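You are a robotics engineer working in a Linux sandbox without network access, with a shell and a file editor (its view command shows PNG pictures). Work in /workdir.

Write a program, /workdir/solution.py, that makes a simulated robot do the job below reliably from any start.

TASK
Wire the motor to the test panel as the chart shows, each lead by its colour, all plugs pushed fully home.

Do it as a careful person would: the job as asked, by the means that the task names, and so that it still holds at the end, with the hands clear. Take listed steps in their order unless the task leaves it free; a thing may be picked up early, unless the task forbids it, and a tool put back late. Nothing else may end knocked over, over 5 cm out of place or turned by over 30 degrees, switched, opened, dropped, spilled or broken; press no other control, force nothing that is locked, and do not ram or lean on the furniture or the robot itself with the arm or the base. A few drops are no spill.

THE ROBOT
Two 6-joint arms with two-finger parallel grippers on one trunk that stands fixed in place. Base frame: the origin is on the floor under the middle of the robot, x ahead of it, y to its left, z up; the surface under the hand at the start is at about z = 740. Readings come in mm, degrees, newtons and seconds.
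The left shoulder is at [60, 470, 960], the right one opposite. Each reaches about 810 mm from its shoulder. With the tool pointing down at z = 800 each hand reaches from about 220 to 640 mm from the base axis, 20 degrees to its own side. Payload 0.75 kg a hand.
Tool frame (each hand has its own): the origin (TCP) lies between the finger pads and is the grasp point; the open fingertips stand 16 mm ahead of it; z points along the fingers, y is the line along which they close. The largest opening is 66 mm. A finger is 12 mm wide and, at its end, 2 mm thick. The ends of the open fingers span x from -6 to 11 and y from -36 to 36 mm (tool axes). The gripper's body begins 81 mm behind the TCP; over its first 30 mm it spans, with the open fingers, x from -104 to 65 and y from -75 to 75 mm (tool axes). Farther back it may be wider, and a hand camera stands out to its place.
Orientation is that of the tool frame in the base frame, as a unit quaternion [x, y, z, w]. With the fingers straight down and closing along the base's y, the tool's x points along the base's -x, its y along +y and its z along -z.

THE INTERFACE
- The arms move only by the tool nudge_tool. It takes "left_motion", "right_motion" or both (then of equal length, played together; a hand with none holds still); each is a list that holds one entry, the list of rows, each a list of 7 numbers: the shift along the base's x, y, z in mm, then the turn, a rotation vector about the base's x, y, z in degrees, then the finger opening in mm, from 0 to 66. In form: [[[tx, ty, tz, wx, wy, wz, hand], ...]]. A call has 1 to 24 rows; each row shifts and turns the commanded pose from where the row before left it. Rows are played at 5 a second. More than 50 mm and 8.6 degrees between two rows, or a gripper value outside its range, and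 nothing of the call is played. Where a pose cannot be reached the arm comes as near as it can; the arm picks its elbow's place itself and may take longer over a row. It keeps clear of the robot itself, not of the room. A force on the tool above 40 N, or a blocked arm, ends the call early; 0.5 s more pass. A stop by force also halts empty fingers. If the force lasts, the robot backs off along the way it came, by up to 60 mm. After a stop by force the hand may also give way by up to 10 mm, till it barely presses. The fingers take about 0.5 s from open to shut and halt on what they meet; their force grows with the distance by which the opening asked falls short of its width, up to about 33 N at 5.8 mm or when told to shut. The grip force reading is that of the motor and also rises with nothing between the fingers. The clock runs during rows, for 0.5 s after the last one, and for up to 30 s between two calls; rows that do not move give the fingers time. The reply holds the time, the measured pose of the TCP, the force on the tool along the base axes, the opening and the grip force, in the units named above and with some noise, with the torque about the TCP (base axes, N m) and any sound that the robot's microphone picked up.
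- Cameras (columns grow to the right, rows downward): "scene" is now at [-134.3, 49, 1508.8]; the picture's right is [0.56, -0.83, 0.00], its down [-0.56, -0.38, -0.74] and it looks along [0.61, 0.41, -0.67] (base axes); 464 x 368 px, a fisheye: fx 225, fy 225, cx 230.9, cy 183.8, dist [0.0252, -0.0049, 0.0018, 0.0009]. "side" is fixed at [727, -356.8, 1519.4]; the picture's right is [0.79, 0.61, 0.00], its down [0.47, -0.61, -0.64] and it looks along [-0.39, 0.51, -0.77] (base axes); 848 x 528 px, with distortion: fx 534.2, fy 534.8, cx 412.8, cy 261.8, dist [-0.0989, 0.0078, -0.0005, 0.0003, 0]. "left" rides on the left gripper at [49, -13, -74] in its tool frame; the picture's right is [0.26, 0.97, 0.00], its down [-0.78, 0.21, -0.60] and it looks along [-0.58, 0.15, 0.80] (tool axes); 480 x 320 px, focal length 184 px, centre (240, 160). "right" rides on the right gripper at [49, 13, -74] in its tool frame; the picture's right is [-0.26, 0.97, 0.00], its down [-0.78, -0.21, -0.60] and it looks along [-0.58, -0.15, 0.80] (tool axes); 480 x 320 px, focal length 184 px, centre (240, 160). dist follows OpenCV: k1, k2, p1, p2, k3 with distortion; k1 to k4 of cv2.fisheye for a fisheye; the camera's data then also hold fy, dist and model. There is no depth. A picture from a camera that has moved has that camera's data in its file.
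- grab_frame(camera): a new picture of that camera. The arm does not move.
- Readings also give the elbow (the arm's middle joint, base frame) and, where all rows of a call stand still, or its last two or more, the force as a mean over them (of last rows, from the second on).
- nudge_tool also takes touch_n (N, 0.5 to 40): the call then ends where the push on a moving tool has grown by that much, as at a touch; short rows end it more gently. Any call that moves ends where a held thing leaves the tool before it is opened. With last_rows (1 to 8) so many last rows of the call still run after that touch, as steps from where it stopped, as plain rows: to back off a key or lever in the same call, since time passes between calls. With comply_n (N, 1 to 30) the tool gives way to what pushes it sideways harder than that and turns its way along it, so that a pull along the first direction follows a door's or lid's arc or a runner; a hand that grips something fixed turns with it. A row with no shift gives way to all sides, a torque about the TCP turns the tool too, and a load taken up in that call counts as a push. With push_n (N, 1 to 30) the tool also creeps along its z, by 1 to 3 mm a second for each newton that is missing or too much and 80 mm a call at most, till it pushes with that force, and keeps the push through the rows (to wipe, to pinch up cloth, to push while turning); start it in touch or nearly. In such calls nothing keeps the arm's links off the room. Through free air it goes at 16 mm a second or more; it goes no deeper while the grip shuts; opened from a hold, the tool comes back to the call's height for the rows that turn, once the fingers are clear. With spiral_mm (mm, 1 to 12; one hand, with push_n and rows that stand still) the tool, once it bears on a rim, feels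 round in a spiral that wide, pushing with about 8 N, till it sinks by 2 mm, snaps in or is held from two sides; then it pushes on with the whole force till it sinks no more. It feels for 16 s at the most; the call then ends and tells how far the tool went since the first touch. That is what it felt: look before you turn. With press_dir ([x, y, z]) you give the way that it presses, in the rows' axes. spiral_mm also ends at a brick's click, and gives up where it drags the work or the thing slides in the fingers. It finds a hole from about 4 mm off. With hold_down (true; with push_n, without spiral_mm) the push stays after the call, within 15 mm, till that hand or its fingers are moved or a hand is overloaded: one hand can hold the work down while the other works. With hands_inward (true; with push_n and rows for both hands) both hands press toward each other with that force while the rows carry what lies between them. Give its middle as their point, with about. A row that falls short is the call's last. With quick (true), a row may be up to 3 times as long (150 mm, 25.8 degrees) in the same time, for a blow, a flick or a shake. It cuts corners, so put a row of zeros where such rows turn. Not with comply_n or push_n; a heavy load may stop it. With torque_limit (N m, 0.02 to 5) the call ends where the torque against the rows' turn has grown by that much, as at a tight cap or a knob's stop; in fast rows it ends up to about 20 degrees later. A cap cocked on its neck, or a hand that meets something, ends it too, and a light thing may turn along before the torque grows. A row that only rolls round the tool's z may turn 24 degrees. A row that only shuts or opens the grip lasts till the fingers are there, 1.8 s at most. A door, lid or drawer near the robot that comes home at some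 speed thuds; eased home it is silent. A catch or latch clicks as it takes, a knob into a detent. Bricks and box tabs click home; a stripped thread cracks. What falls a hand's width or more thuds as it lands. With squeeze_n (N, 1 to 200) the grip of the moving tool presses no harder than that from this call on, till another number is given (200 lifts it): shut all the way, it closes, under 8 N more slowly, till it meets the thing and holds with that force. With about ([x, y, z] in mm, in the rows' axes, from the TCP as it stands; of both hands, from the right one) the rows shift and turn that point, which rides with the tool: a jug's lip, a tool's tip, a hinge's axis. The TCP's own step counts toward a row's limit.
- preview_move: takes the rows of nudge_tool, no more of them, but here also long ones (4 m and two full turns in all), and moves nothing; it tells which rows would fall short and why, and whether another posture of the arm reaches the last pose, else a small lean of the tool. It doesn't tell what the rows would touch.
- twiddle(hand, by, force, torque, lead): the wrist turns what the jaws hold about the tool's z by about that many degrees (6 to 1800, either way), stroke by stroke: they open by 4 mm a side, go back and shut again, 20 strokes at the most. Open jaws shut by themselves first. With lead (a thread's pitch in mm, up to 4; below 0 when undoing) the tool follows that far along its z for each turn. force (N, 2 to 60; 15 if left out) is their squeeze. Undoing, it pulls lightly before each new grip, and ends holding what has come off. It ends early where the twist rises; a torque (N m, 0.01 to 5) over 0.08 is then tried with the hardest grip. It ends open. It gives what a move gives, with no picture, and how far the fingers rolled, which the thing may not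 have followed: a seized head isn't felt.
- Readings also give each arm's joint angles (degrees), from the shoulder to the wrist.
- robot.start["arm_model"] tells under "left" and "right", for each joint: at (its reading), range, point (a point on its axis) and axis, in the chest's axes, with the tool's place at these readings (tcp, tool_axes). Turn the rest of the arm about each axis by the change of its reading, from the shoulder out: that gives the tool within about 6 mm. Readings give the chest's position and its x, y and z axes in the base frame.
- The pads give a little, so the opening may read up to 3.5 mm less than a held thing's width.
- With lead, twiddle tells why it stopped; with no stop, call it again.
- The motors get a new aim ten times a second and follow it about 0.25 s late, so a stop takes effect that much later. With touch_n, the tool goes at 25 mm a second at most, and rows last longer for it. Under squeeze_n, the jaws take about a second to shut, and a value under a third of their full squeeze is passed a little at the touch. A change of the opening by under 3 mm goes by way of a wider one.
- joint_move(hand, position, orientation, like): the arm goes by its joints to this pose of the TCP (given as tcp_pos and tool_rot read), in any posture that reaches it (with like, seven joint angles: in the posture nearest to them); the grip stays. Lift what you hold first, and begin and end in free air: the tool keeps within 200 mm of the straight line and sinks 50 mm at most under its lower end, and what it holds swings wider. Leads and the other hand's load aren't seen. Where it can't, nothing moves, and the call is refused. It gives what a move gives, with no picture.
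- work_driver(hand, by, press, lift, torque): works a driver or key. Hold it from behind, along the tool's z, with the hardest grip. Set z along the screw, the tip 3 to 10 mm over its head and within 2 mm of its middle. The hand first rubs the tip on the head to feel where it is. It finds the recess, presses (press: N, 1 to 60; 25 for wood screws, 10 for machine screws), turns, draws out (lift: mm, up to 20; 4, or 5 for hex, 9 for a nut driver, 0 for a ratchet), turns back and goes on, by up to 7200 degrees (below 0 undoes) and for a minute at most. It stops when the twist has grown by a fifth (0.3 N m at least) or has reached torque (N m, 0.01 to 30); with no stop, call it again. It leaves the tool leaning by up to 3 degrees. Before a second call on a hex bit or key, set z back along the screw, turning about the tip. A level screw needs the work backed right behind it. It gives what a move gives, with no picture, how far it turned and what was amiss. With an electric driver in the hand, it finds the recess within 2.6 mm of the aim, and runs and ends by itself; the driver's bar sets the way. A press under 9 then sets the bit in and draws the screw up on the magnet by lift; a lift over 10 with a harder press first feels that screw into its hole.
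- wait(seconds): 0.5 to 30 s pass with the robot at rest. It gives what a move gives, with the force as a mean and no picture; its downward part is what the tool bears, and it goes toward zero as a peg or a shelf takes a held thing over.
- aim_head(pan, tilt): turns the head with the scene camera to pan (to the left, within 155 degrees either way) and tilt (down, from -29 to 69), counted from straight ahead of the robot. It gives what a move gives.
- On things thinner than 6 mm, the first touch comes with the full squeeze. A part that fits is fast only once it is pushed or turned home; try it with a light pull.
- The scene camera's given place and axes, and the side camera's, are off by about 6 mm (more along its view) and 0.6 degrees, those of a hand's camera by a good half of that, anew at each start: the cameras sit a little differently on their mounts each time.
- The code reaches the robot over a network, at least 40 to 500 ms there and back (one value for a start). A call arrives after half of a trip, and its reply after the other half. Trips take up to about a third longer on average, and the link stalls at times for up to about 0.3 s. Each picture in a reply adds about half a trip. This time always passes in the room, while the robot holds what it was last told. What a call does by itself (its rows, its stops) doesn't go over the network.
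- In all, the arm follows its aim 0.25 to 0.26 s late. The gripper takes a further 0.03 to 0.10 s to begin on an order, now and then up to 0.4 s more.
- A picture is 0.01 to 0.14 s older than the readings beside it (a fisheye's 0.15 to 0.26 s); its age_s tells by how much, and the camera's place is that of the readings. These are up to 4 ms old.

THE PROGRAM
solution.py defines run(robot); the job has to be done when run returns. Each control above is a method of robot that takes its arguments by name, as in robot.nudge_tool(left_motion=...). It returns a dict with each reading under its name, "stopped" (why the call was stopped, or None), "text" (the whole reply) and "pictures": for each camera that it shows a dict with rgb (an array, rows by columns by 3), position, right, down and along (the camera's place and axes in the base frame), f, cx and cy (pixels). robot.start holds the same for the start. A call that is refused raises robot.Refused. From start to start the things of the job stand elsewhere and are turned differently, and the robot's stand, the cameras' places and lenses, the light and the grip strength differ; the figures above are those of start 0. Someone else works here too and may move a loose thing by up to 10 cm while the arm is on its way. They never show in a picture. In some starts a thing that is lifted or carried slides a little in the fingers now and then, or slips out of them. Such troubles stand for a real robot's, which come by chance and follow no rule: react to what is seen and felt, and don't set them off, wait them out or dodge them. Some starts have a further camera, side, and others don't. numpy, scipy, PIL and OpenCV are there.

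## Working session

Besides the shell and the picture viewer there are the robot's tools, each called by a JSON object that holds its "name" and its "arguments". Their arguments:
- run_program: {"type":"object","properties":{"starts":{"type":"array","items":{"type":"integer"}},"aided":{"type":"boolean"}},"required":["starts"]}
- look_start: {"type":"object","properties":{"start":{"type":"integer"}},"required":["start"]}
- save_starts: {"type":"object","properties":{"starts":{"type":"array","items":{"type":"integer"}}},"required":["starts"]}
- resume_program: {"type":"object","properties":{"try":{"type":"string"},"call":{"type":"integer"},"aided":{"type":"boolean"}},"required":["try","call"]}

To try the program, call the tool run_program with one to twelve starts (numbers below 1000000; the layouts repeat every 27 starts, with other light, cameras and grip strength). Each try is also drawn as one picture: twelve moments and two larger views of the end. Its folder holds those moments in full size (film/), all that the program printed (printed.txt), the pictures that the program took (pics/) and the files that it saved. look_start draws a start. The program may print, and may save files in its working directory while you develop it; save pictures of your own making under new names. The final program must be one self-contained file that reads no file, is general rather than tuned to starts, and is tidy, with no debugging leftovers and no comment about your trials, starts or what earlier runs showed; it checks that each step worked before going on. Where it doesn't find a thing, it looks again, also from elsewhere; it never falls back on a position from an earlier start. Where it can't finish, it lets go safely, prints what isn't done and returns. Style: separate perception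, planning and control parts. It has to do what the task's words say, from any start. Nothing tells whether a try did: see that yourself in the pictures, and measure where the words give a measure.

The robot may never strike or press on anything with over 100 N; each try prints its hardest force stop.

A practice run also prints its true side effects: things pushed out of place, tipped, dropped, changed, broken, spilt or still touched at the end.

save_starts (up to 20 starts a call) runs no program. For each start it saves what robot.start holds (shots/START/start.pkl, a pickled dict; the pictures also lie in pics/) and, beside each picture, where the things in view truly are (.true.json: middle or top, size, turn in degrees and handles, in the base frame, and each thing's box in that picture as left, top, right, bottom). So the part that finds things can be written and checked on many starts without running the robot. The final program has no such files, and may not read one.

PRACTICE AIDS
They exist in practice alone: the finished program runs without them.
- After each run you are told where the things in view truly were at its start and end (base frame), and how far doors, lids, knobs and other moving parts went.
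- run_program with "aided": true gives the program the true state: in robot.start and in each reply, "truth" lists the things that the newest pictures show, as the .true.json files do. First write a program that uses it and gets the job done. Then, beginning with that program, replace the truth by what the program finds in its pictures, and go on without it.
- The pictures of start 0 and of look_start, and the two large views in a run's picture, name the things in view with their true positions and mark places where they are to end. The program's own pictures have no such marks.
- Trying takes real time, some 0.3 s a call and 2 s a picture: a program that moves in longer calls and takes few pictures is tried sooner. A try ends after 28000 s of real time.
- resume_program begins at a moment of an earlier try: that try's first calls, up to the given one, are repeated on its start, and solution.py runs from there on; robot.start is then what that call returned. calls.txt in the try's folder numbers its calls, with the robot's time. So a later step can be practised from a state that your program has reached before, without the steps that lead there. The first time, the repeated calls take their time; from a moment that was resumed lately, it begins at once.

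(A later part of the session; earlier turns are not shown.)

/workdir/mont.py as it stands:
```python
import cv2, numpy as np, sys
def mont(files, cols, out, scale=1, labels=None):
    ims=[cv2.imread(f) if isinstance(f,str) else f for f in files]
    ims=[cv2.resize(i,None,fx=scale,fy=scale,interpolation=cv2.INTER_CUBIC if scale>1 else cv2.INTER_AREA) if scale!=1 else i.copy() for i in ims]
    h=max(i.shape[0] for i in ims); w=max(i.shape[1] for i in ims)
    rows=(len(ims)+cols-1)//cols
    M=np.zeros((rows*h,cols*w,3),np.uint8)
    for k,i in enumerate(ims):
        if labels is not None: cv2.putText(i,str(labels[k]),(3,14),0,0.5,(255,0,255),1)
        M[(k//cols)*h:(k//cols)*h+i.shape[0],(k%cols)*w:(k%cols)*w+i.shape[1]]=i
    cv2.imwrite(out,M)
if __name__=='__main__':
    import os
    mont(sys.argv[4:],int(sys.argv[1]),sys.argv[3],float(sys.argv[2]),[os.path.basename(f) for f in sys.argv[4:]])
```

View /workdir/tmp/a.png

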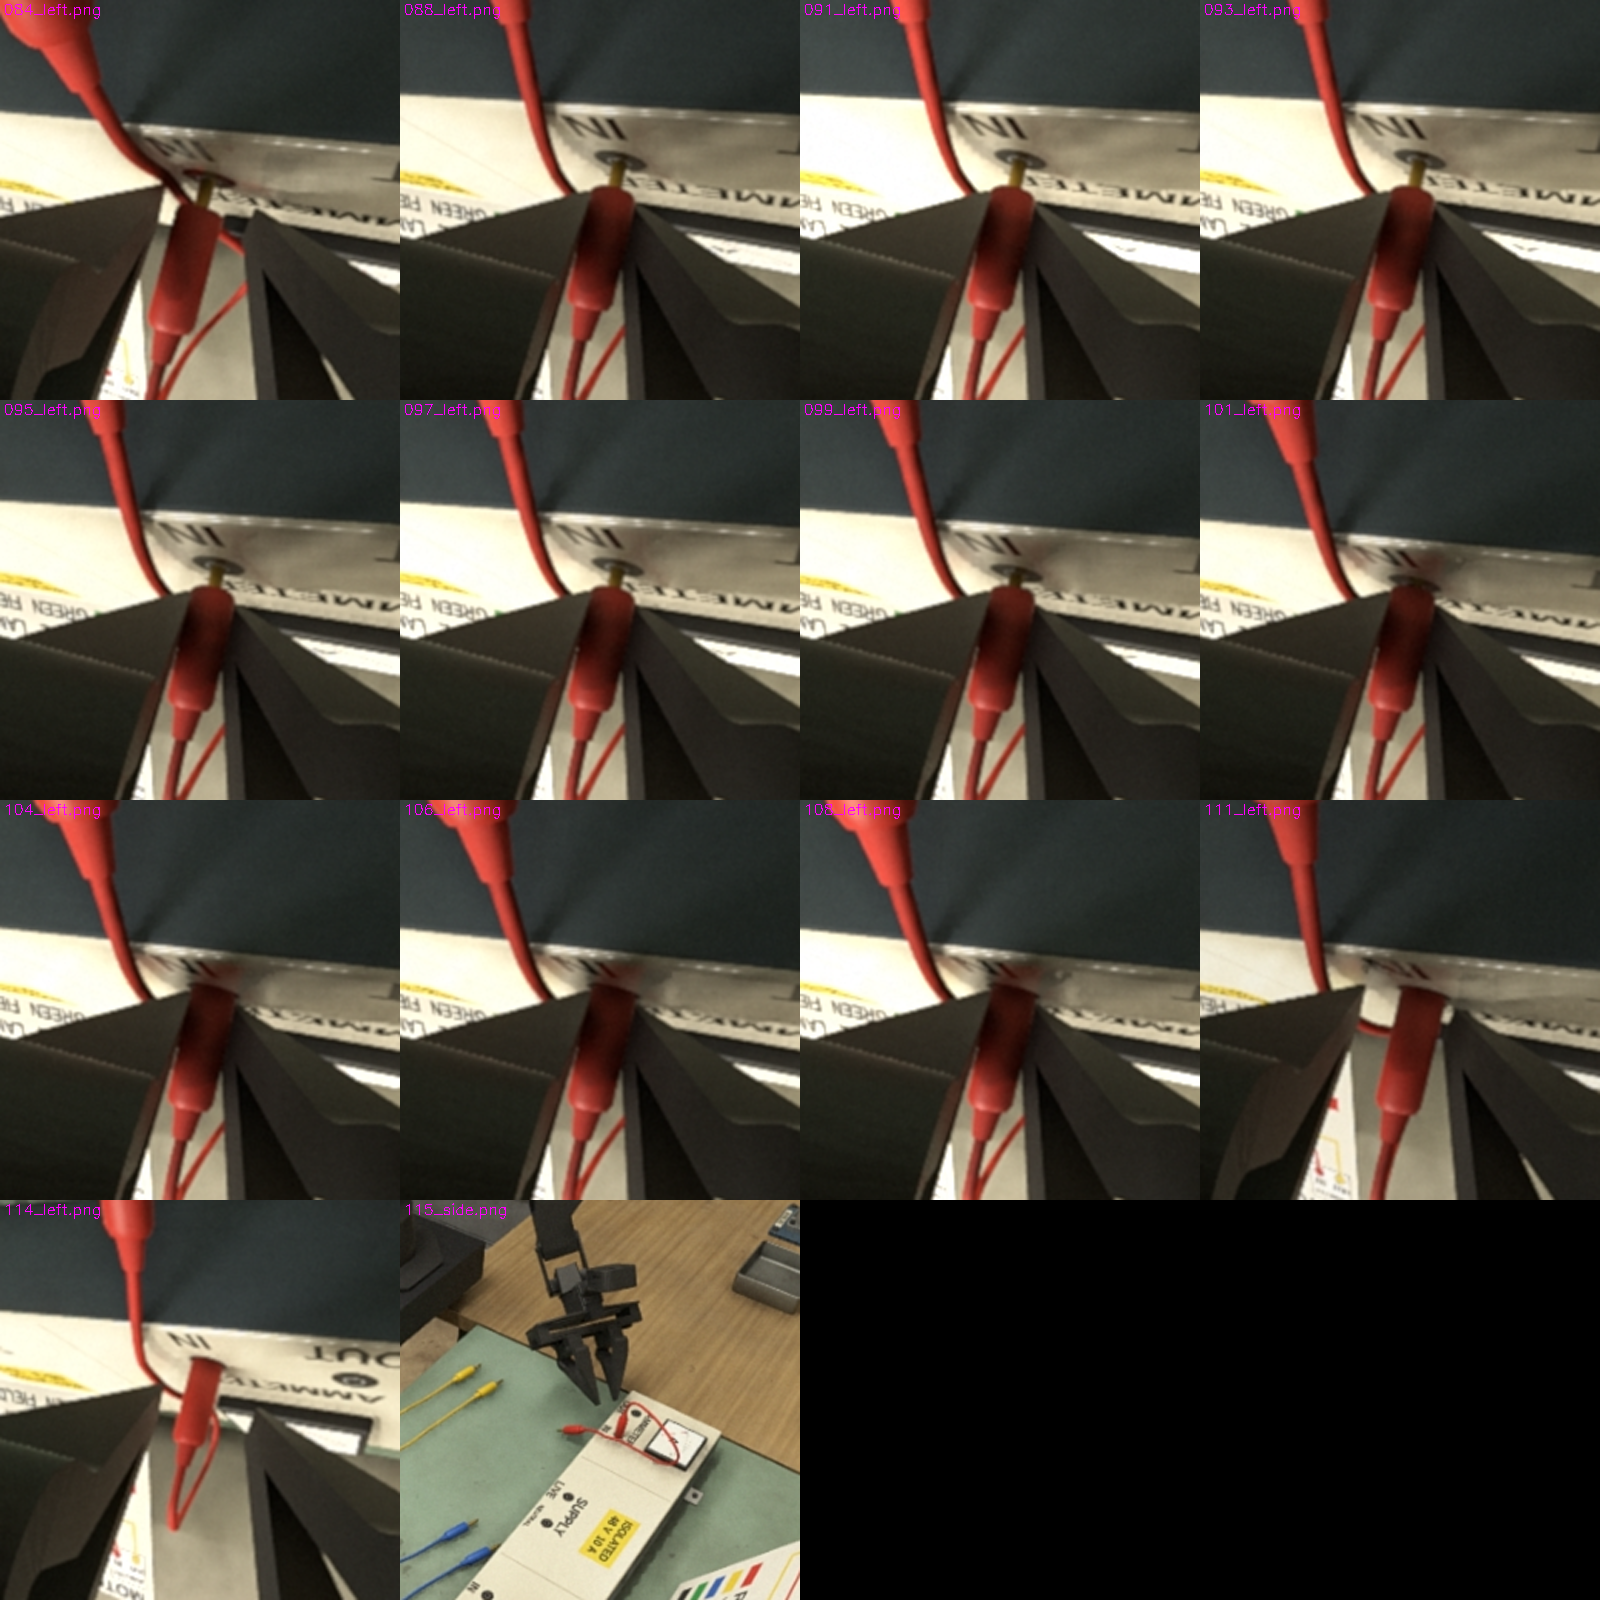

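```bash
cd /workdir; mkdir -p src
cat > src/10_geometry.py <<'E'
"""Wires a motor to its test panel with five coloured leads.

Each plug is taken at a slant, so that the hand's camera sees its pin, stood upright over its
socket, lined up by sight and pushed until it snaps home.  Lengths are in mm, angles in degrees.
"""
import itertools
from dataclasses import dataclass

import cv2
import numpy as np
from scipy.spatial.transform import Rotation

# ======================================================================================
# The job and its things
# ======================================================================================

CHART = {
    "red": ("SUPPLY LIVE", "AMMETER IN"),
    "yellow": ("AMMETER OUT", "LAMP IN"),
    "blue": ("LAMP OUT", "FIELD IN"),
    "green": ("FIELD OUT", "ROTOR IN"),
    "black": ("ROTOR OUT", "SUPPLY NEUTRAL"),
}
TABLE_Z = 740.0
DECK_HEIGHT = 44.0            # the faces that carry the sockets, over the table
DECK_Z = TABLE_Z + DECK_HEIGHT
DECK_FRONT = -25.0            # their front edge, from the row of sockets
RING_RADIUS = 6.5
PIN_LENGTH, PIN_RADIUS = 18.0, 2.0
BODY_END, BODY_RADIUS = 46.0, 6.0     # places on a plug are counted back from the pin's tip
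PLUG_LENGTH = 56.0


@dataclass
class Unit:
    """The panel or the motor.  Its frame lies amid its sockets, x to the rear, y along the row."""
    name: str
    length: float
    depth: float
    sockets: dict             # name: y
    parts: list               # boxes that stand on or behind the deck: (lowest, highest corner)
    origin: np.ndarray = None
    yaw: float = 0.0

    def to_world(self, points):
        return np.asarray(points, float) @ about_z(self.yaw).T + self.origin

    def to_local(self, points):
        return (points - self.origin) @ about_z(self.yaw)

    def socket(self, name):
        return self.to_world([0, self.sockets[name], 0])

    @property
    def deck(self):
        return (DECK_FRONT, -self.length / 2, -DECK_HEIGHT), (DECK_FRONT + self.depth, self.length / 2, 0)


def make_panel():
    sockets = {"AMMETER OUT": 206, "AMMETER IN": 156, "SUPPLY LIVE": 25, "SUPPLY NEUTRAL": -25,
               "LAMP IN": -150, "LAMP OUT": -200}
    meter, lamp = ((40, 146, 0), (96, 216, 12)), ((50, -197, 0), (94, -153, 66))
    return Unit("panel", 490, 129, sockets, [meter, lamp])


def make_motor():
    sockets = {"ROTOR OUT": 69, "ROTOR IN": 25, "FIELD OUT": -25, "FIELD IN": -69}
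    board, drum = ((-25, -95, -44), (115, 95, -32)), ((34, -90, -32), (112, 58, 46))
    return Unit("motor", 190, 50, sockets, [board, drum])


# ======================================================================================
# Geometry and kinematics
# ======================================================================================

UP = np.array([0.0, 0.0, 1.0])
SIDE = {"left": 1.0, "right": -1.0}
UPPER_ARM, FOREARM, HAND_LENGTH, ELBOW_OFFSET = 305.94, 300.0, 199.6, 11.31
JOINT_LOW = np.array([-175.0, -104.0, 2.0, -175.0, 6.0, -175.0])      # the wrist stays bent one way
JOINT_HIGH = np.array([175.0, 70.0, 178.0, 175.0, 126.0, 175.0])


def about_z(angle):
    c, s = np.cos(np.radians(angle)), np.sin(np.radians(angle))
    return np.array([[c, -s, 0], [s, c, 0], [0, 0, 1]])


def about_y(angle):
    c, s = np.cos(np.radians(angle)), np.sin(np.radians(angle))
    return np.array([[c, 0, s], [0, 1, 0], [-s, 0, c]])


def turn(vector):
    return Rotation.from_rotvec(vector, degrees=True).as_matrix()


def turn_between(start, end):
    """The rotation vector that takes one orientation to another."""
    return Rotation.from_matrix(end @ start.T).as_rotvec(degrees=True)


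def unit(vectors):
    return vectors / np.maximum(np.linalg.norm(vectors, axis=-1, keepdims=True), 1e-9)


def angle_between(a, b):
    return np.degrees(np.arccos(np.clip(np.sum(a * b, axis=-1), -1, 1)))


def swing(a, b):
    """The smallest rotation that takes direction a to direction b."""
    return turn(unit(np.cross(a, b)) * angle_between(a, b))


def heading_of(vector):
    return np.degrees(np.arctan2(vector[1], vector[0]))


def wrap(angle):
    return (angle + 180) % 360 - 180


def leaning(heading, lean):
    """The tool with its camera side towards heading, its fingers swung that way from straight down."""
    return about_z(heading) @ about_y(-lean) @ np.diag([1.0, -1.0, -1.0])


@dataclass
class Pose:
    at: np.ndarray
    axes: np.ndarray

    def to_world(self, points):
        return points @ self.axes.T + self.at

    def to_local(self, points):
        return (points - self.at) @ self.axes

    def shifted(self, by):
        return Pose(self.at + by, self.axes)

    def turned(self, rotation, pivot):
        return Pose(pivot + rotation @ (self.at - pivot), rotation @ self.axes)


class Kinematics:
    """One arm: waist, shoulder, elbow, and a wrist whose three axes meet."""

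    def __init__(self, hand):
        self.sense = -SIDE[hand]
        self.shoulder = np.array([60.0, 470.0 * SIDE[hand], 960.0])

    def pose(self, joints):
        waist = about_z(self.sense * joints[0])
        forearm = waist @ about_y(joints[1] + joints[2])
        tool = forearm @ about_z(self.sense * joints[3]) @ about_y(joints[4]) @ about_z(self.sense * joints[5])
        elbow = self.shoulder + waist @ about_y(joints[1] + ELBOW_OFFSET)[:, 2] * UPPER_ARM
        return Pose(elbow + forearm[:, 2] * FOREARM + tool[:, 2] * HAND_LENGTH, tool)

    def _reach(self, target, end):
        """Waist, shoulder and elbow that bring a point fixed to the forearm to the target."""
        x, y, z = target - self.shoulder
        out, lower = np.sqrt(max(x * x + y * y - end[1] ** 2, 1.0)), np.hypot(end[0], end[2])
        span = np.hypot(out, z)
        if not abs(UPPER_ARM - lower) + 1 < span < UPPER_ARM + lower - 0.5:
            return None
        rise = np.arccos((UPPER_ARM ** 2 + span ** 2 - lower ** 2) / (2 * UPPER_ARM * span))
        fall = np.arccos((lower ** 2 + span ** 2 - UPPER_ARM ** 2) / (2 * lower * span))
        waist = np.degrees(np.arctan2(y, x) - np.arctan2(end[1], out))
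        shoulder = np.degrees(np.arctan2(out, z) - rise) - ELBOW_OFFSET
        elbow = np.degrees(rise + fall - np.arctan2(end[0], end[2])) + ELBOW_OFFSET
        return [self.sense * waist, shoulder, elbow]

    def joints(self, pose):
        arm = self._reach(pose.at - pose.axes[:, 2] * HAND_LENGTH, UP * FOREARM)
        if arm is None:
            return None
        rest = (about_z(self.sense * arm[0]) @ about_y(arm[1] + arm[2])).T @ pose.axes
        wrist = np.degrees([self.sense * np.arctan2(rest[1, 2], rest[0, 2]), np.arccos(np.clip(rest[2, 2], -1, 1)),
                            self.sense * np.arctan2(rest[2, 1], -rest[2, 0])])
        return np.concatenate([arm, wrist])

    def joints_with_wrist(self, position, wrist):
        hand = about_z(self.sense * wrist[0]) @ about_y(wrist[1])[:, 2]
        arm = self._reach(position, UP * FOREARM + hand * HAND_LENGTH)
        return None if arm is None else np.concatenate([arm, wrist])

    def leeway(self, pose):
        """Degrees left to the nearest joint limit, a straight elbow counting as one; below 0 out of reach."""
        joints = self.joints(pose)
        if joints is None:
            return -90.0
        return min((joints - JOINT_LOW).min(), (JOINT_HIGH - joints).min(), (joints[2] - 22) / 2)
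E
cat > src/20_view.py <<'E'


# ======================================================================================
# Perception: pictures
# ======================================================================================

def soft_step(values, middle, width):
    return np.clip(0.5 + (values - middle) / width, 0, 1)


def sample(image, pixels):
    """Bilinear values of an image at an array of (column, row); not a number outside it."""
    flat = np.ascontiguousarray(pixels, np.float32).reshape(-1, 2)
    padded = np.zeros((-(-len(flat) // 1024) * 1024, 2), np.float32)
    padded[:len(flat)] = flat
    values = cv2.remap(image, padded.reshape(-1, 1024, 2), None, cv2.INTER_LINEAR,
                       borderMode=cv2.BORDER_CONSTANT, borderValue=(np.nan,) * 4)
    return values.reshape(-1, *image.shape[2:])[:len(flat)].reshape(pixels.shape[:-1] + image.shape[2:])


class View:
    """A picture and the pose of its camera, whose axes are right, down and along."""

    def __init__(self, picture):
        self.rgb = np.asarray(picture["rgb"], np.float32)
        self.grey = self.rgb.mean(axis=2)
        self.camera = Pose(np.array(picture["position"], float),
                           np.array([picture["right"], picture["down"], picture["along"]], float).T)
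        self.focal = float(picture["f"])
        self.centre = np.array([picture["cx"], picture["cy"]], float) - 0.5
        self.fisheye = picture["dist"] if picture.get("model") == "fisheye" else None

    def project(self, points, camera=None):
        local = (camera or self.camera).to_local(points)
        plane = local[..., :2] / np.maximum(local[..., 2:], 1e-3)
        if self.fisheye is not None:
            radius = np.maximum(np.linalg.norm(plane, axis=-1, keepdims=True), 1e-9)
            angle = np.arctan(radius)
            plane = plane / radius * angle * np.polyval([*self.fisheye[::-1], 1], angle ** 2)
        return plane * self.focal + self.centre

    def rays(self, pixels):
        plane = (np.asarray(pixels, float) - self.centre) / self.focal
        return unit(np.concatenate([plane, np.ones_like(plane[..., :1])], axis=-1)) @ self.camera.axes.T

    def on_level(self, pixels, height):
        rays = self.rays(pixels)
        return self.camera.at + rays * (height - self.camera.at[2]) / np.minimum(rays[..., 2:], -1e-3)


def grid(xs, ys, zs):
    return np.array(list(itertools.product(xs, ys, zs)), float)
E
cat > src/22_units.py <<'E'


# ======================================================================================
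# Perception: the panel and the motor
# ======================================================================================

def search_unit(view, unit_):
    """Finds a unit in a wide view by its pale deck, dark front and coloured part: (score, origin, yaw)."""
    red, green, blue = np.log(view.rgb + 8).transpose(2, 0, 1)
    level = np.log(view.grey + 8)
    half = unit_.length / 2
    along = np.linspace(8 - half, half - 8, 12)
    if unit_.name == "panel":
        tint, mark = soft_step((red + green) / 2 - blue, 0.7, 0.5), grid([58, 82], [-30, 0, 30], [0])
    else:
        tint, mark = soft_step(red - green, 0.5, 0.4), grid([52, 70], [-15, 0, 15], [40])
    rear = DECK_FRONT + unit_.depth
    pale = grid([DECK_FRONT + 9, rear - 12], along, [0])
    dark = grid([DECK_FRONT], along, [-10, -24])
    inner, outer = (grid([-12, 12], [-half + step, half - step], [0]) for step in (7, -7))

    def score(places, yaw):
        def read(image, points):
            return np.nan_to_num(sample(image, view.project(places[:, None] + points @ about_z(yaw).T)))
        front = soft_step(read(level, pale) - read(level, dark)[:, ::2].repeat(2, axis=0).reshape(len(places), -1), 0.7, 1.4)
        wall = soft_step(read(level, pale)[:, :12] - read(level, dark)[:, 1::2], 0.7, 1.4)
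        ends = soft_step(read(level, inner) - read(level, outer), 0.2, 0.4)
        return (front.mean(1) + wall.mean(1) / 2 + ends.mean(1) / 2 + read(tint, mark).mean(1)) / 3

    def best(places, yaws):
        scores = np.array([score(places, yaw) for yaw in yaws])
        i, j = np.unravel_index(scores.argmax(), scores.shape)
        return scores[i, j], places[j], yaws[i]

    places = grid(np.arange(300, 800, 8), np.arange(-600, 600, 8), [DECK_Z])
    near_tint = cv2.dilate(tint, np.ones((15, 15), np.uint8))
    places = places[sample(near_tint, view.project(places + mark.mean(0))) > 0.5]
    if not len(places):
        return 0.0, None, 0.0
    _, place, yaw = best(places, np.arange(-42, 43, 3 if unit_.name == "panel" else 6))
    return best(place + grid(np.arange(-8, 9, 2), np.arange(-10, 11, 2), [0]), yaw + np.arange(-5, 5.1, 0.5))
E
cat > dev/load.py <<'E'
import glob,pickle,sys,time,json
sys.path.insert(0,'/workdir')
from mont import mont
for f in sorted(glob.glob('/workdir/src/*.py')): exec(compile(open(f).read(),f,'exec'))
np.set_printoptions(precision=2,suppress=True,linewidth=200)
def truth_of(s):
    T={}
    for f in glob.glob(f'/workdir/shots/{s}/pics/*.true.json'):
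        for t in json.load(open(f))['things']: T[(t['name'],tuple(t['centre']))]=t
    return list(T.values())
E
python3 - <<'E'
exec(open('/workdir/dev/load.py').read())
ims=[]
for s in range(27):
    st=pickle.load(open(f'shots/{s}/start.pkl','rb')); v=View(st['pictures']['scene']); im=cv2.resize(st['pictures']['scene']['rgb'][...,::-1],None,fx=2,fy=2)
    o=[]; t=time.time()
    for u in (make_panel(),make_motor()):
        sc,u.origin,u.yaw=search_unit(v,u); o.append((round(float(sc),2),u.origin[:2],float(u.yaw)))
        lo,hi=u.deck; cv2.polylines(im,[(v.project(u.to_world([[lo[0],lo[1],0],[lo[0],hi[1],0],[hi[0],hi[1],0],[hi[0],lo[1],0]]))*2+.5).round().astype(int)],True,(255,0,255))
    m=[t_ for t_ in truth_of(s) if 'motor' in t_['name']]
    print(s,o,'err',m and ((u.to_world([45,0,0])-m[0]['centre'])[:2],u.yaw-90-m[0]['yaw']),round(time.time()-t,1))
    c=(v.project(np.array([500,50,780.]))*2).astype(int); im=cv2.copyMakeBorder(im,300,300,300,300,0); ims.append(im[c[1]+200:c[1]+400,c[0]+110:c[0]+490])
mont(ims,5,'tmp/a.png',1,range(27))
E
```

```text
0 [(0.8, array([522., 248.]), 0.0), (0.76, array([ 502., -138.]), -6.5)] err (array([  9.71, -11.09]), np.float64(-0.5)) 0.4
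1 [(0.91, array([458., 244.]), 0.0), (0.87, array([ 490., -132.]), 1.5)] err (array([-1.02, -3.82]), np.float64(0.5)) 0.5
2 [(0.95, array([460., 208.]), 0.0), (0.9, array([ 460., -166.]), -9.5)] err (array([4.38, 5.57]), np.float64(0.5)) 0.6
3 [(0.37, array([ 590., -262.]), -5.0), (0.82, array([ 604., -294.]), -20.5)] err (array([ -4.85, -12.76]), np.float64(-1.5)) 0.5
4 [(0.71, array([542., 104.]), 0.0), (0.85, array([ 540., -244.]), 6.0)] err (array([-13.25,   8.7 ]), np.float64(0.0)) 0.3
5 [(0.91, array([466., 146.]), 1.0), (0.87, array([ 484., -200.]), -1.5)] err (array([ 9.98, -0.18]), np.float64(-0.5)) 0.5
6 [(0.81, array([546., 258.]), 0.0), (0.79, array([ 566., -116.]), 14.0)] err (array([-10.34,   9.89]), np.float64(0.0)) 0.5
7 [(0.95, array([516., 156.]), 0.5), (0.79, array([ 534., -202.]), 4.5)] err (array([9.86, 3.53]), np.float64(0.5)) 0.7
8 [(0.54, array([ 542., -312.]), -2.5), (0.92, array([ 542., -320.]), -4.0)] err (array([-12.11,  10.86]), np.float64(1.0)) 2.0
9 [(0.74, array([560., 148.]), -0.5), (0.64, array([ 558., -224.]), 1.5)] err (array([ 0.98, -8.82]), np.float64(-1.5)) 0.3
10 [(0.85, array([504., 106.]), -1.0), (0.84, array([ 526., -270.]), 6.0)] err (array([-10.25,   8.7 ]), np.float64(-1.0)) 0.4
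11 [(0.82, array([546., 244.]), 0.0), (0.59, array([ 568., -132.]), 13.0)] err (array([-12.15,   0.12]), np.float64(1.0)) 0.3
12 [(0.9, array([454., 196.]), -0.5), (0.85, array([ 476., -168.]), -13.5)] err (array([-5.24, -7.51]), np.float64(-1.5)) 0.5
13 [(0.95, array([484., 258.]), -1.0), (0.87, array([ 474., -108.]), -5.5)] err (array([20.79,  2.69]), np.float64(-0.5)) 0.5
14 [(0.81, array([568.,  92.]), 0.5), (0.82, array([ 560., -272.]), 4.5)] err (array([ 13.86, -14.47]), np.float64(0.5)) 0.4
15 [(0.68, array([554., 204.]), 0.5), (0.68, array([ 558., -166.]), -17.5)] err (array([-2.08, 10.47]), np.float64(-0.5)) 0.3
16 [(0.75, array([552., 156.]), 0.0), (0.41, array([780., 172.]), -13.0)] err (array([215.85, 373.88]), np.float64(1.0)) 0.6
17 [(0.73, array([564.,  98.]), 0.0), (0.87, array([ 542., -268.]), -4.0)] err (array([ 5.89, -8.14]), np.float64(0.0)) 0.3
18 [(0.59, array([628.,  56.]), -1.0), (0.69, array([ 634., -334.]), 12.5)] err (array([18.93,  1.74]), np.float64(0.5)) 0.4
19 [(0.89, array([508.,  94.]), 0.5), (0.87, array([ 522., -288.]), -16.5)] err (array([ 7.15, -1.78]), np.float64(2.5)) 1.1
20 [(0.84, array([508., 114.]), -0.5), (0.82, array([ 526., -238.]), -6.5)] err (array([-4.29,  9.91]), np.float64(0.5)) 0.4
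21 [(0.78, array([524., 162.]), 0.5), (0.89, array([ 520., -216.]), 9.5)] err (array([14.38,  3.43]), np.float64(0.5)) 0.4
22 [(0.92, array([466., 180.]), 1.0), (0.87, array([ 460., -204.]), 8.0)] err (array([ 10.56, -22.74]), np.float64(-1.0)) 1.0
23 [(0.72, array([544., 148.]), -1.0), (0.67, array([ 570., -226.]), 8.5)] err [] 1.4
24 [(0.67, array([560., 206.]), 0.0), (0.74, array([ 532., -156.]), -1.0)] err (array([0.99, 1.21]), np.float64(0.0)) 0.3
25 [(0.53, array([568., 164.]), -1.5), (0.52, array([ 554., -230.]), -5.0)] err [] 0.4
26 [(0.29, array([310., 210.]), 1.0), (0.67, array([ 612., -314.]), -0.5)] err (array([ 2.  , 19.61]), np.float64(0.5)) 0.2
```

View /workdir/tmp/a.png

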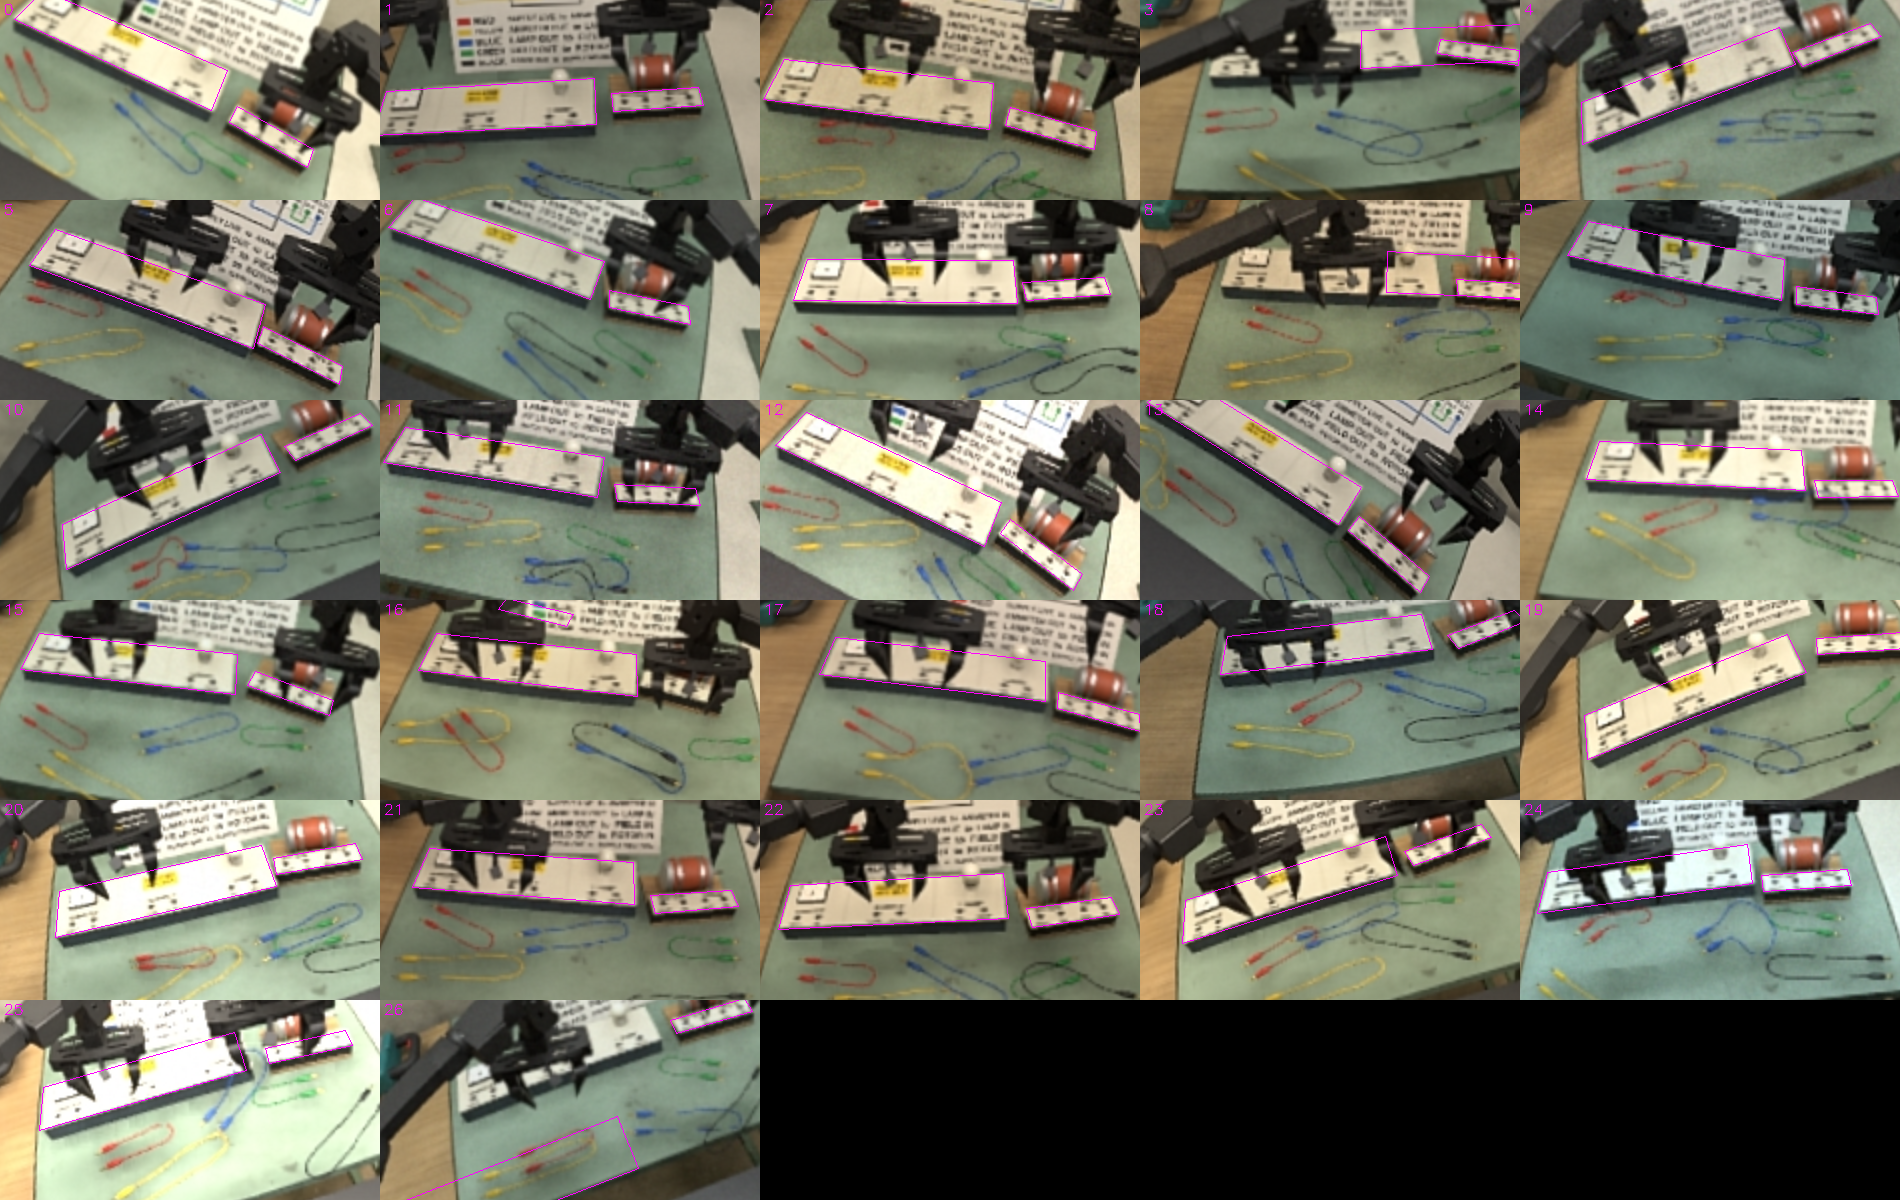

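```bash
cd /workdir; ls; ls src dev runs
```

```text
dev
mont.py
pics
runs
shots
solution.py
src
start0
tmp
v.sh
dev:
an.py
ba.py
base.py
e1.py
e2.py
e3.py
e4.py
load.py
t1.py
t2.py

runs:
003_start0
004_start0
005_start0
006_start0
007_start0
008_start0
009_start0

src:
10_geometry.py
20_view.py
22_units.py
```

```bash
cd /workdir; cat src/10_geometry.py src/20_view.py src/22_units.py
```

```text
"""Wires a motor to its test panel with five coloured leads.

Each plug is taken at a slant, so that the hand's camera sees its pin, stood upright over its
socket, lined up by sight and pushed until it snaps home.  Lengths are in mm, angles in degrees.
"""
import itertools
from dataclasses import dataclass

import cv2
import numpy as np
from scipy.spatial.transform import Rotation

# ======================================================================================
# The job and its things
# ======================================================================================

CHART = {
    "red": ("SUPPLY LIVE", "AMMETER IN"),
    "yellow": ("AMMETER OUT", "LAMP IN"),
    "blue": ("LAMP OUT", "FIELD IN"),
    "green": ("FIELD OUT", "ROTOR IN"),
    "black": ("ROTOR OUT", "SUPPLY NEUTRAL"),
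}
TABLE_Z = 740.0
DECK_HEIGHT = 44.0            # the faces that carry the sockets, over the table
DECK_Z = TABLE_Z + DECK_HEIGHT
DECK_FRONT = -25.0            # their front edge, from the row of sockets
RING_RADIUS = 6.5
PIN_LENGTH, PIN_RADIUS = 18.0, 2.0
BODY_END, BODY_RADIUS = 46.0, 6.0     # places on a plug are counted back from the pin's tip
PLUG_LENGTH = 56.0


@dataclass
class Unit:
    """The panel or the motor.  Its frame lies amid its sockets, x to the rear, y along the row."""
    name: str
    length: float
    depth: float
    sockets: dict             # name: y
    parts: list               # boxes that stand on or behind the deck: (lowest, highest corner)
    origin: np.ndarray = None
    yaw: float = 0.0

    def to_world(self, points):
        return np.asarray(points, float) @ about_z(self.yaw).T + self.origin

    def to_local(self, points):
        return (points - self.origin) @ about_z(self.yaw)

    def socket(self, name):
        return self.to_world([0, self.sockets[name], 0])

    @property
    def deck(self):
        return (DECK_FRONT, -self.length / 2, -DECK_HEIGHT), (DECK_FRONT + self.depth, self.length / 2, 0)


def make_panel():
    sockets = {"AMMETER OUT": 206, "AMMETER IN": 156, "SUPPLY LIVE": 25, "SUPPLY NEUTRAL": -25,
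               "LAMP IN": -150, "LAMP OUT": -200}
    meter, lamp = ((40, 146, 0), (96, 216, 12)), ((50, -197, 0), (94, -153, 66))
    return Unit("panel", 490, 129, sockets, [meter, lamp])


def make_motor():
    sockets = {"ROTOR OUT": 69, "ROTOR IN": 25, "FIELD OUT": -25, "FIELD IN": -69}
    board, drum = ((-25, -95, -44), (115, 95, -32)), ((34, -90, -32), (112, 58, 46))
    return Unit("motor", 190, 50, sockets, [board, drum])


# ======================================================================================
# Geometry and kinematics
# ======================================================================================

UP = np.array([0.0, 0.0, 1.0])
SIDE = {"left": 1.0, "right": -1.0}
UPPER_ARM, FOREARM, HAND_LENGTH, ELBOW_OFFSET = 305.94, 300.0, 199.6, 11.31
JOINT_LOW = np.array([-175.0, -104.0, 2.0, -175.0, 6.0, -175.0])      # the wrist stays bent one way
JOINT_HIGH = np.array([175.0, 70.0, 178.0, 175.0, 126.0, 175.0])


def about_z(angle):
    c, s = np.cos(np.radians(angle)), np.sin(np.radians(angle))
    return np.array([[c, -s, 0], [s, c, 0], [0, 0, 1]])


def about_y(angle):
    c, s = np.cos(np.radians(angle)), np.sin(np.radians(angle))
    return np.array([[c, 0, s], [0, 1, 0], [-s, 0, c]])


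def turn(vector):
    return Rotation.from_rotvec(vector, degrees=True).as_matrix()


def turn_between(start, end):
    """The rotation vector that takes one orientation to another."""
    return Rotation.from_matrix(end @ start.T).as_rotvec(degrees=True)


def unit(vectors):
    return vectors / np.maximum(np.linalg.norm(vectors, axis=-1, keepdims=True), 1e-9)


def angle_between(a, b):
    return np.degrees(np.arccos(np.clip(np.sum(a * b, axis=-1), -1, 1)))


def swing(a, b):
    """The smallest rotation that takes direction a to direction b."""
    return turn(unit(np.cross(a, b)) * angle_between(a, b))


def heading_of(vector):
    return np.degrees(np.arctan2(vector[1], vector[0]))


def wrap(angle):
    return (angle + 180) % 360 - 180


def leaning(heading, lean):
    """The tool with its camera side towards heading, its fingers swung that way from straight down."""
    return about_z(heading) @ about_y(-lean) @ np.diag([1.0, -1.0, -1.0])


@dataclass
class Pose:
    at: np.ndarray
    axes: np.ndarray

    def to_world(self, points):
        return points @ self.axes.T + self.at

    def to_local(self, points):
        return (points - self.at) @ self.axes

    def shifted(self, by):
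        return Pose(self.at + by, self.axes)

    def turned(self, rotation, pivot):
        return Pose(pivot + rotation @ (self.at - pivot), rotation @ self.axes)


class Kinematics:
    """One arm: waist, shoulder, elbow, and a wrist whose three axes meet."""

    def __init__(self, hand):
        self.sense = -SIDE[hand]
        self.shoulder = np.array([60.0, 470.0 * SIDE[hand], 960.0])

    def pose(self, joints):
        waist = about_z(self.sense * joints[0])
        forearm = waist @ about_y(joints[1] + joints[2])
        tool = forearm @ about_z(self.sense * joints[3]) @ about_y(joints[4]) @ about_z(self.sense * joints[5])
        elbow = self.shoulder + waist @ about_y(joints[1] + ELBOW_OFFSET)[:, 2] * UPPER_ARM
        return Pose(elbow + forearm[:, 2] * FOREARM + tool[:, 2] * HAND_LENGTH, tool)

    def _reach(self, target, end):
        """Waist, shoulder and elbow that bring a point fixed to the forearm to the target."""
        x, y, z = target - self.shoulder
        out, lower = np.sqrt(max(x * x + y * y - end[1] ** 2, 1.0)), np.hypot(end[0], end[2])
        span = np.hypot(out, z)
        if not abs(UPPER_ARM - lower) + 1 < span < UPPER_ARM + lower - 0.5:
            return None
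        rise = np.arccos((UPPER_ARM ** 2 + span ** 2 - lower ** 2) / (2 * UPPER_ARM * span))
        fall = np.arccos((lower ** 2 + span ** 2 - UPPER_ARM ** 2) / (2 * lower * span))
        waist = np.degrees(np.arctan2(y, x) - np.arctan2(end[1], out))
        shoulder = np.degrees(np.arctan2(out, z) - rise) - ELBOW_OFFSET
        elbow = np.degrees(rise + fall - np.arctan2(end[0], end[2])) + ELBOW_OFFSET
        return [self.sense * waist, shoulder, elbow]

    def joints(self, pose):
        arm = self._reach(pose.at - pose.axes[:, 2] * HAND_LENGTH, UP * FOREARM)
        if arm is None:
            return None
        rest = (about_z(self.sense * arm[0]) @ about_y(arm[1] + arm[2])).T @ pose.axes
        wrist = np.degrees([self.sense * np.arctan2(rest[1, 2], rest[0, 2]), np.arccos(np.clip(rest[2, 2], -1, 1)),
                            self.sense * np.arctan2(rest[2, 1], -rest[2, 0])])
        return np.concatenate([arm, wrist])

    def joints_with_wrist(self, position, wrist):
        hand = about_z(self.sense * wrist[0]) @ about_y(wrist[1])[:, 2]
        arm = self._reach(position, UP * FOREARM + hand * HAND_LENGTH)
        return None if arm is None else np.concatenate([arm, wrist])

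    def leeway(self, pose):
        """Degrees left to the nearest joint limit, a straight elbow counting as one; below 0 out of reach."""
        joints = self.joints(pose)
        if joints is None:
            return -90.0
        return min((joints - JOINT_LOW).min(), (JOINT_HIGH - joints).min(), (joints[2] - 22) / 2)


# ======================================================================================
# Perception: pictures
# ======================================================================================

def soft_step(values, middle, width):
    return np.clip(0.5 + (values - middle) / width, 0, 1)


def sample(image, pixels):
    """Bilinear values of an image at an array of (column, row); not a number outside it."""
    flat = np.ascontiguousarray(pixels, np.float32).reshape(-1, 2)
    padded = np.zeros((-(-len(flat) // 1024) * 1024, 2), np.float32)
    padded[:len(flat)] = flat
    values = cv2.remap(image, padded.reshape(-1, 1024, 2), None, cv2.INTER_LINEAR,
                       borderMode=cv2.BORDER_CONSTANT, borderValue=(np.nan,) * 4)
    return values.reshape(-1, *image.shape[2:])[:len(flat)].reshape(pixels.shape[:-1] + image.shape[2:])


class View:
    """A picture and the pose of its camera, whose axes are right, down and along."""

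    def __init__(self, picture):
        self.rgb = np.asarray(picture["rgb"], np.float32)
        self.grey = self.rgb.mean(axis=2)
        self.camera = Pose(np.array(picture["position"], float),
                           np.array([picture["right"], picture["down"], picture["along"]], float).T)
        self.focal = float(picture["f"])
        self.centre = np.array([picture["cx"], picture["cy"]], float) - 0.5
        self.fisheye = picture["dist"] if picture.get("model") == "fisheye" else None

    def project(self, points, camera=None):
        local = (camera or self.camera).to_local(points)
        plane = local[..., :2] / np.maximum(local[..., 2:], 1e-3)
        if self.fisheye is not None:
            radius = np.maximum(np.linalg.norm(plane, axis=-1, keepdims=True), 1e-9)
            angle = np.arctan(radius)
            plane = plane / radius * angle * np.polyval([*self.fisheye[::-1], 1], angle ** 2)
        return plane * self.focal + self.centre

    def rays(self, pixels):
        plane = (np.asarray(pixels, float) - self.centre) / self.focal
        return unit(np.concatenate([plane, np.ones_like(plane[..., :1])], axis=-1)) @ self.camera.axes.T

    def on_level(self, pixels, height):
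        rays = self.rays(pixels)
        return self.camera.at + rays * (height - self.camera.at[2]) / np.minimum(rays[..., 2:], -1e-3)


def grid(xs, ys, zs):
    return np.array(list(itertools.product(xs, ys, zs)), float)


# ======================================================================================
# Perception: the panel and the motor
# ======================================================================================

def search_unit(view, unit_):
    """Finds a unit in a wide view by its pale deck, dark front and coloured part: (score, origin, yaw)."""
    red, green, blue = np.log(view.rgb + 8).transpose(2, 0, 1)
    level = np.log(view.grey + 8)
    half = unit_.length / 2
    along = np.linspace(8 - half, half - 8, 12)
    if unit_.name == "panel":
        tint, mark = soft_step((red + green) / 2 - blue, 0.7, 0.5), grid([58, 82], [-30, 0, 30], [0])
    else:
        tint, mark = soft_step(red - green, 0.5, 0.4), grid([52, 70], [-15, 0, 15], [40])
    rear = DECK_FRONT + unit_.depth
    pale = grid([DECK_FRONT + 9, rear - 12], along, [0])
    dark = grid([DECK_FRONT], along, [-10, -24])
    inner, outer = (grid([-12, 12], [-half + step, half - step], [0]) for step in (7, -7))

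    def score(places, yaw):
        def read(image, points):
            return np.nan_to_num(sample(image, view.project(places[:, None] + points @ about_z(yaw).T)))
        front = soft_step(read(level, pale) - read(level, dark)[:, ::2].repeat(2, axis=0).reshape(len(places), -1), 0.7, 1.4)
        wall = soft_step(read(level, pale)[:, :12] - read(level, dark)[:, 1::2], 0.7, 1.4)
        ends = soft_step(read(level, inner) - read(level, outer), 0.2, 0.4)
        return (front.mean(1) + wall.mean(1) / 2 + ends.mean(1) / 2 + read(tint, mark).mean(1)) / 3

    def best(places, yaws):
        scores = np.array([score(places, yaw) for yaw in yaws])
        i, j = np.unravel_index(scores.argmax(), scores.shape)
        return scores[i, j], places[j], yaws[i]

    places = grid(np.arange(300, 800, 8), np.arange(-600, 600, 8), [DECK_Z])
    near_tint = cv2.dilate(tint, np.ones((15, 15), np.uint8))
    places = places[sample(near_tint, view.project(places + mark.mean(0))) > 0.5]
    if not len(places):
        return 0.0, None, 0.0
    _, place, yaw = best(places, np.arange(-42, 43, 3 if unit_.name == "panel" else 6))
    return best(place + grid(np.arange(-8, 9, 2), np.arange(-10, 11, 2), [0]), yaw + np.arange(-5, 5.1, 0.5))
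```

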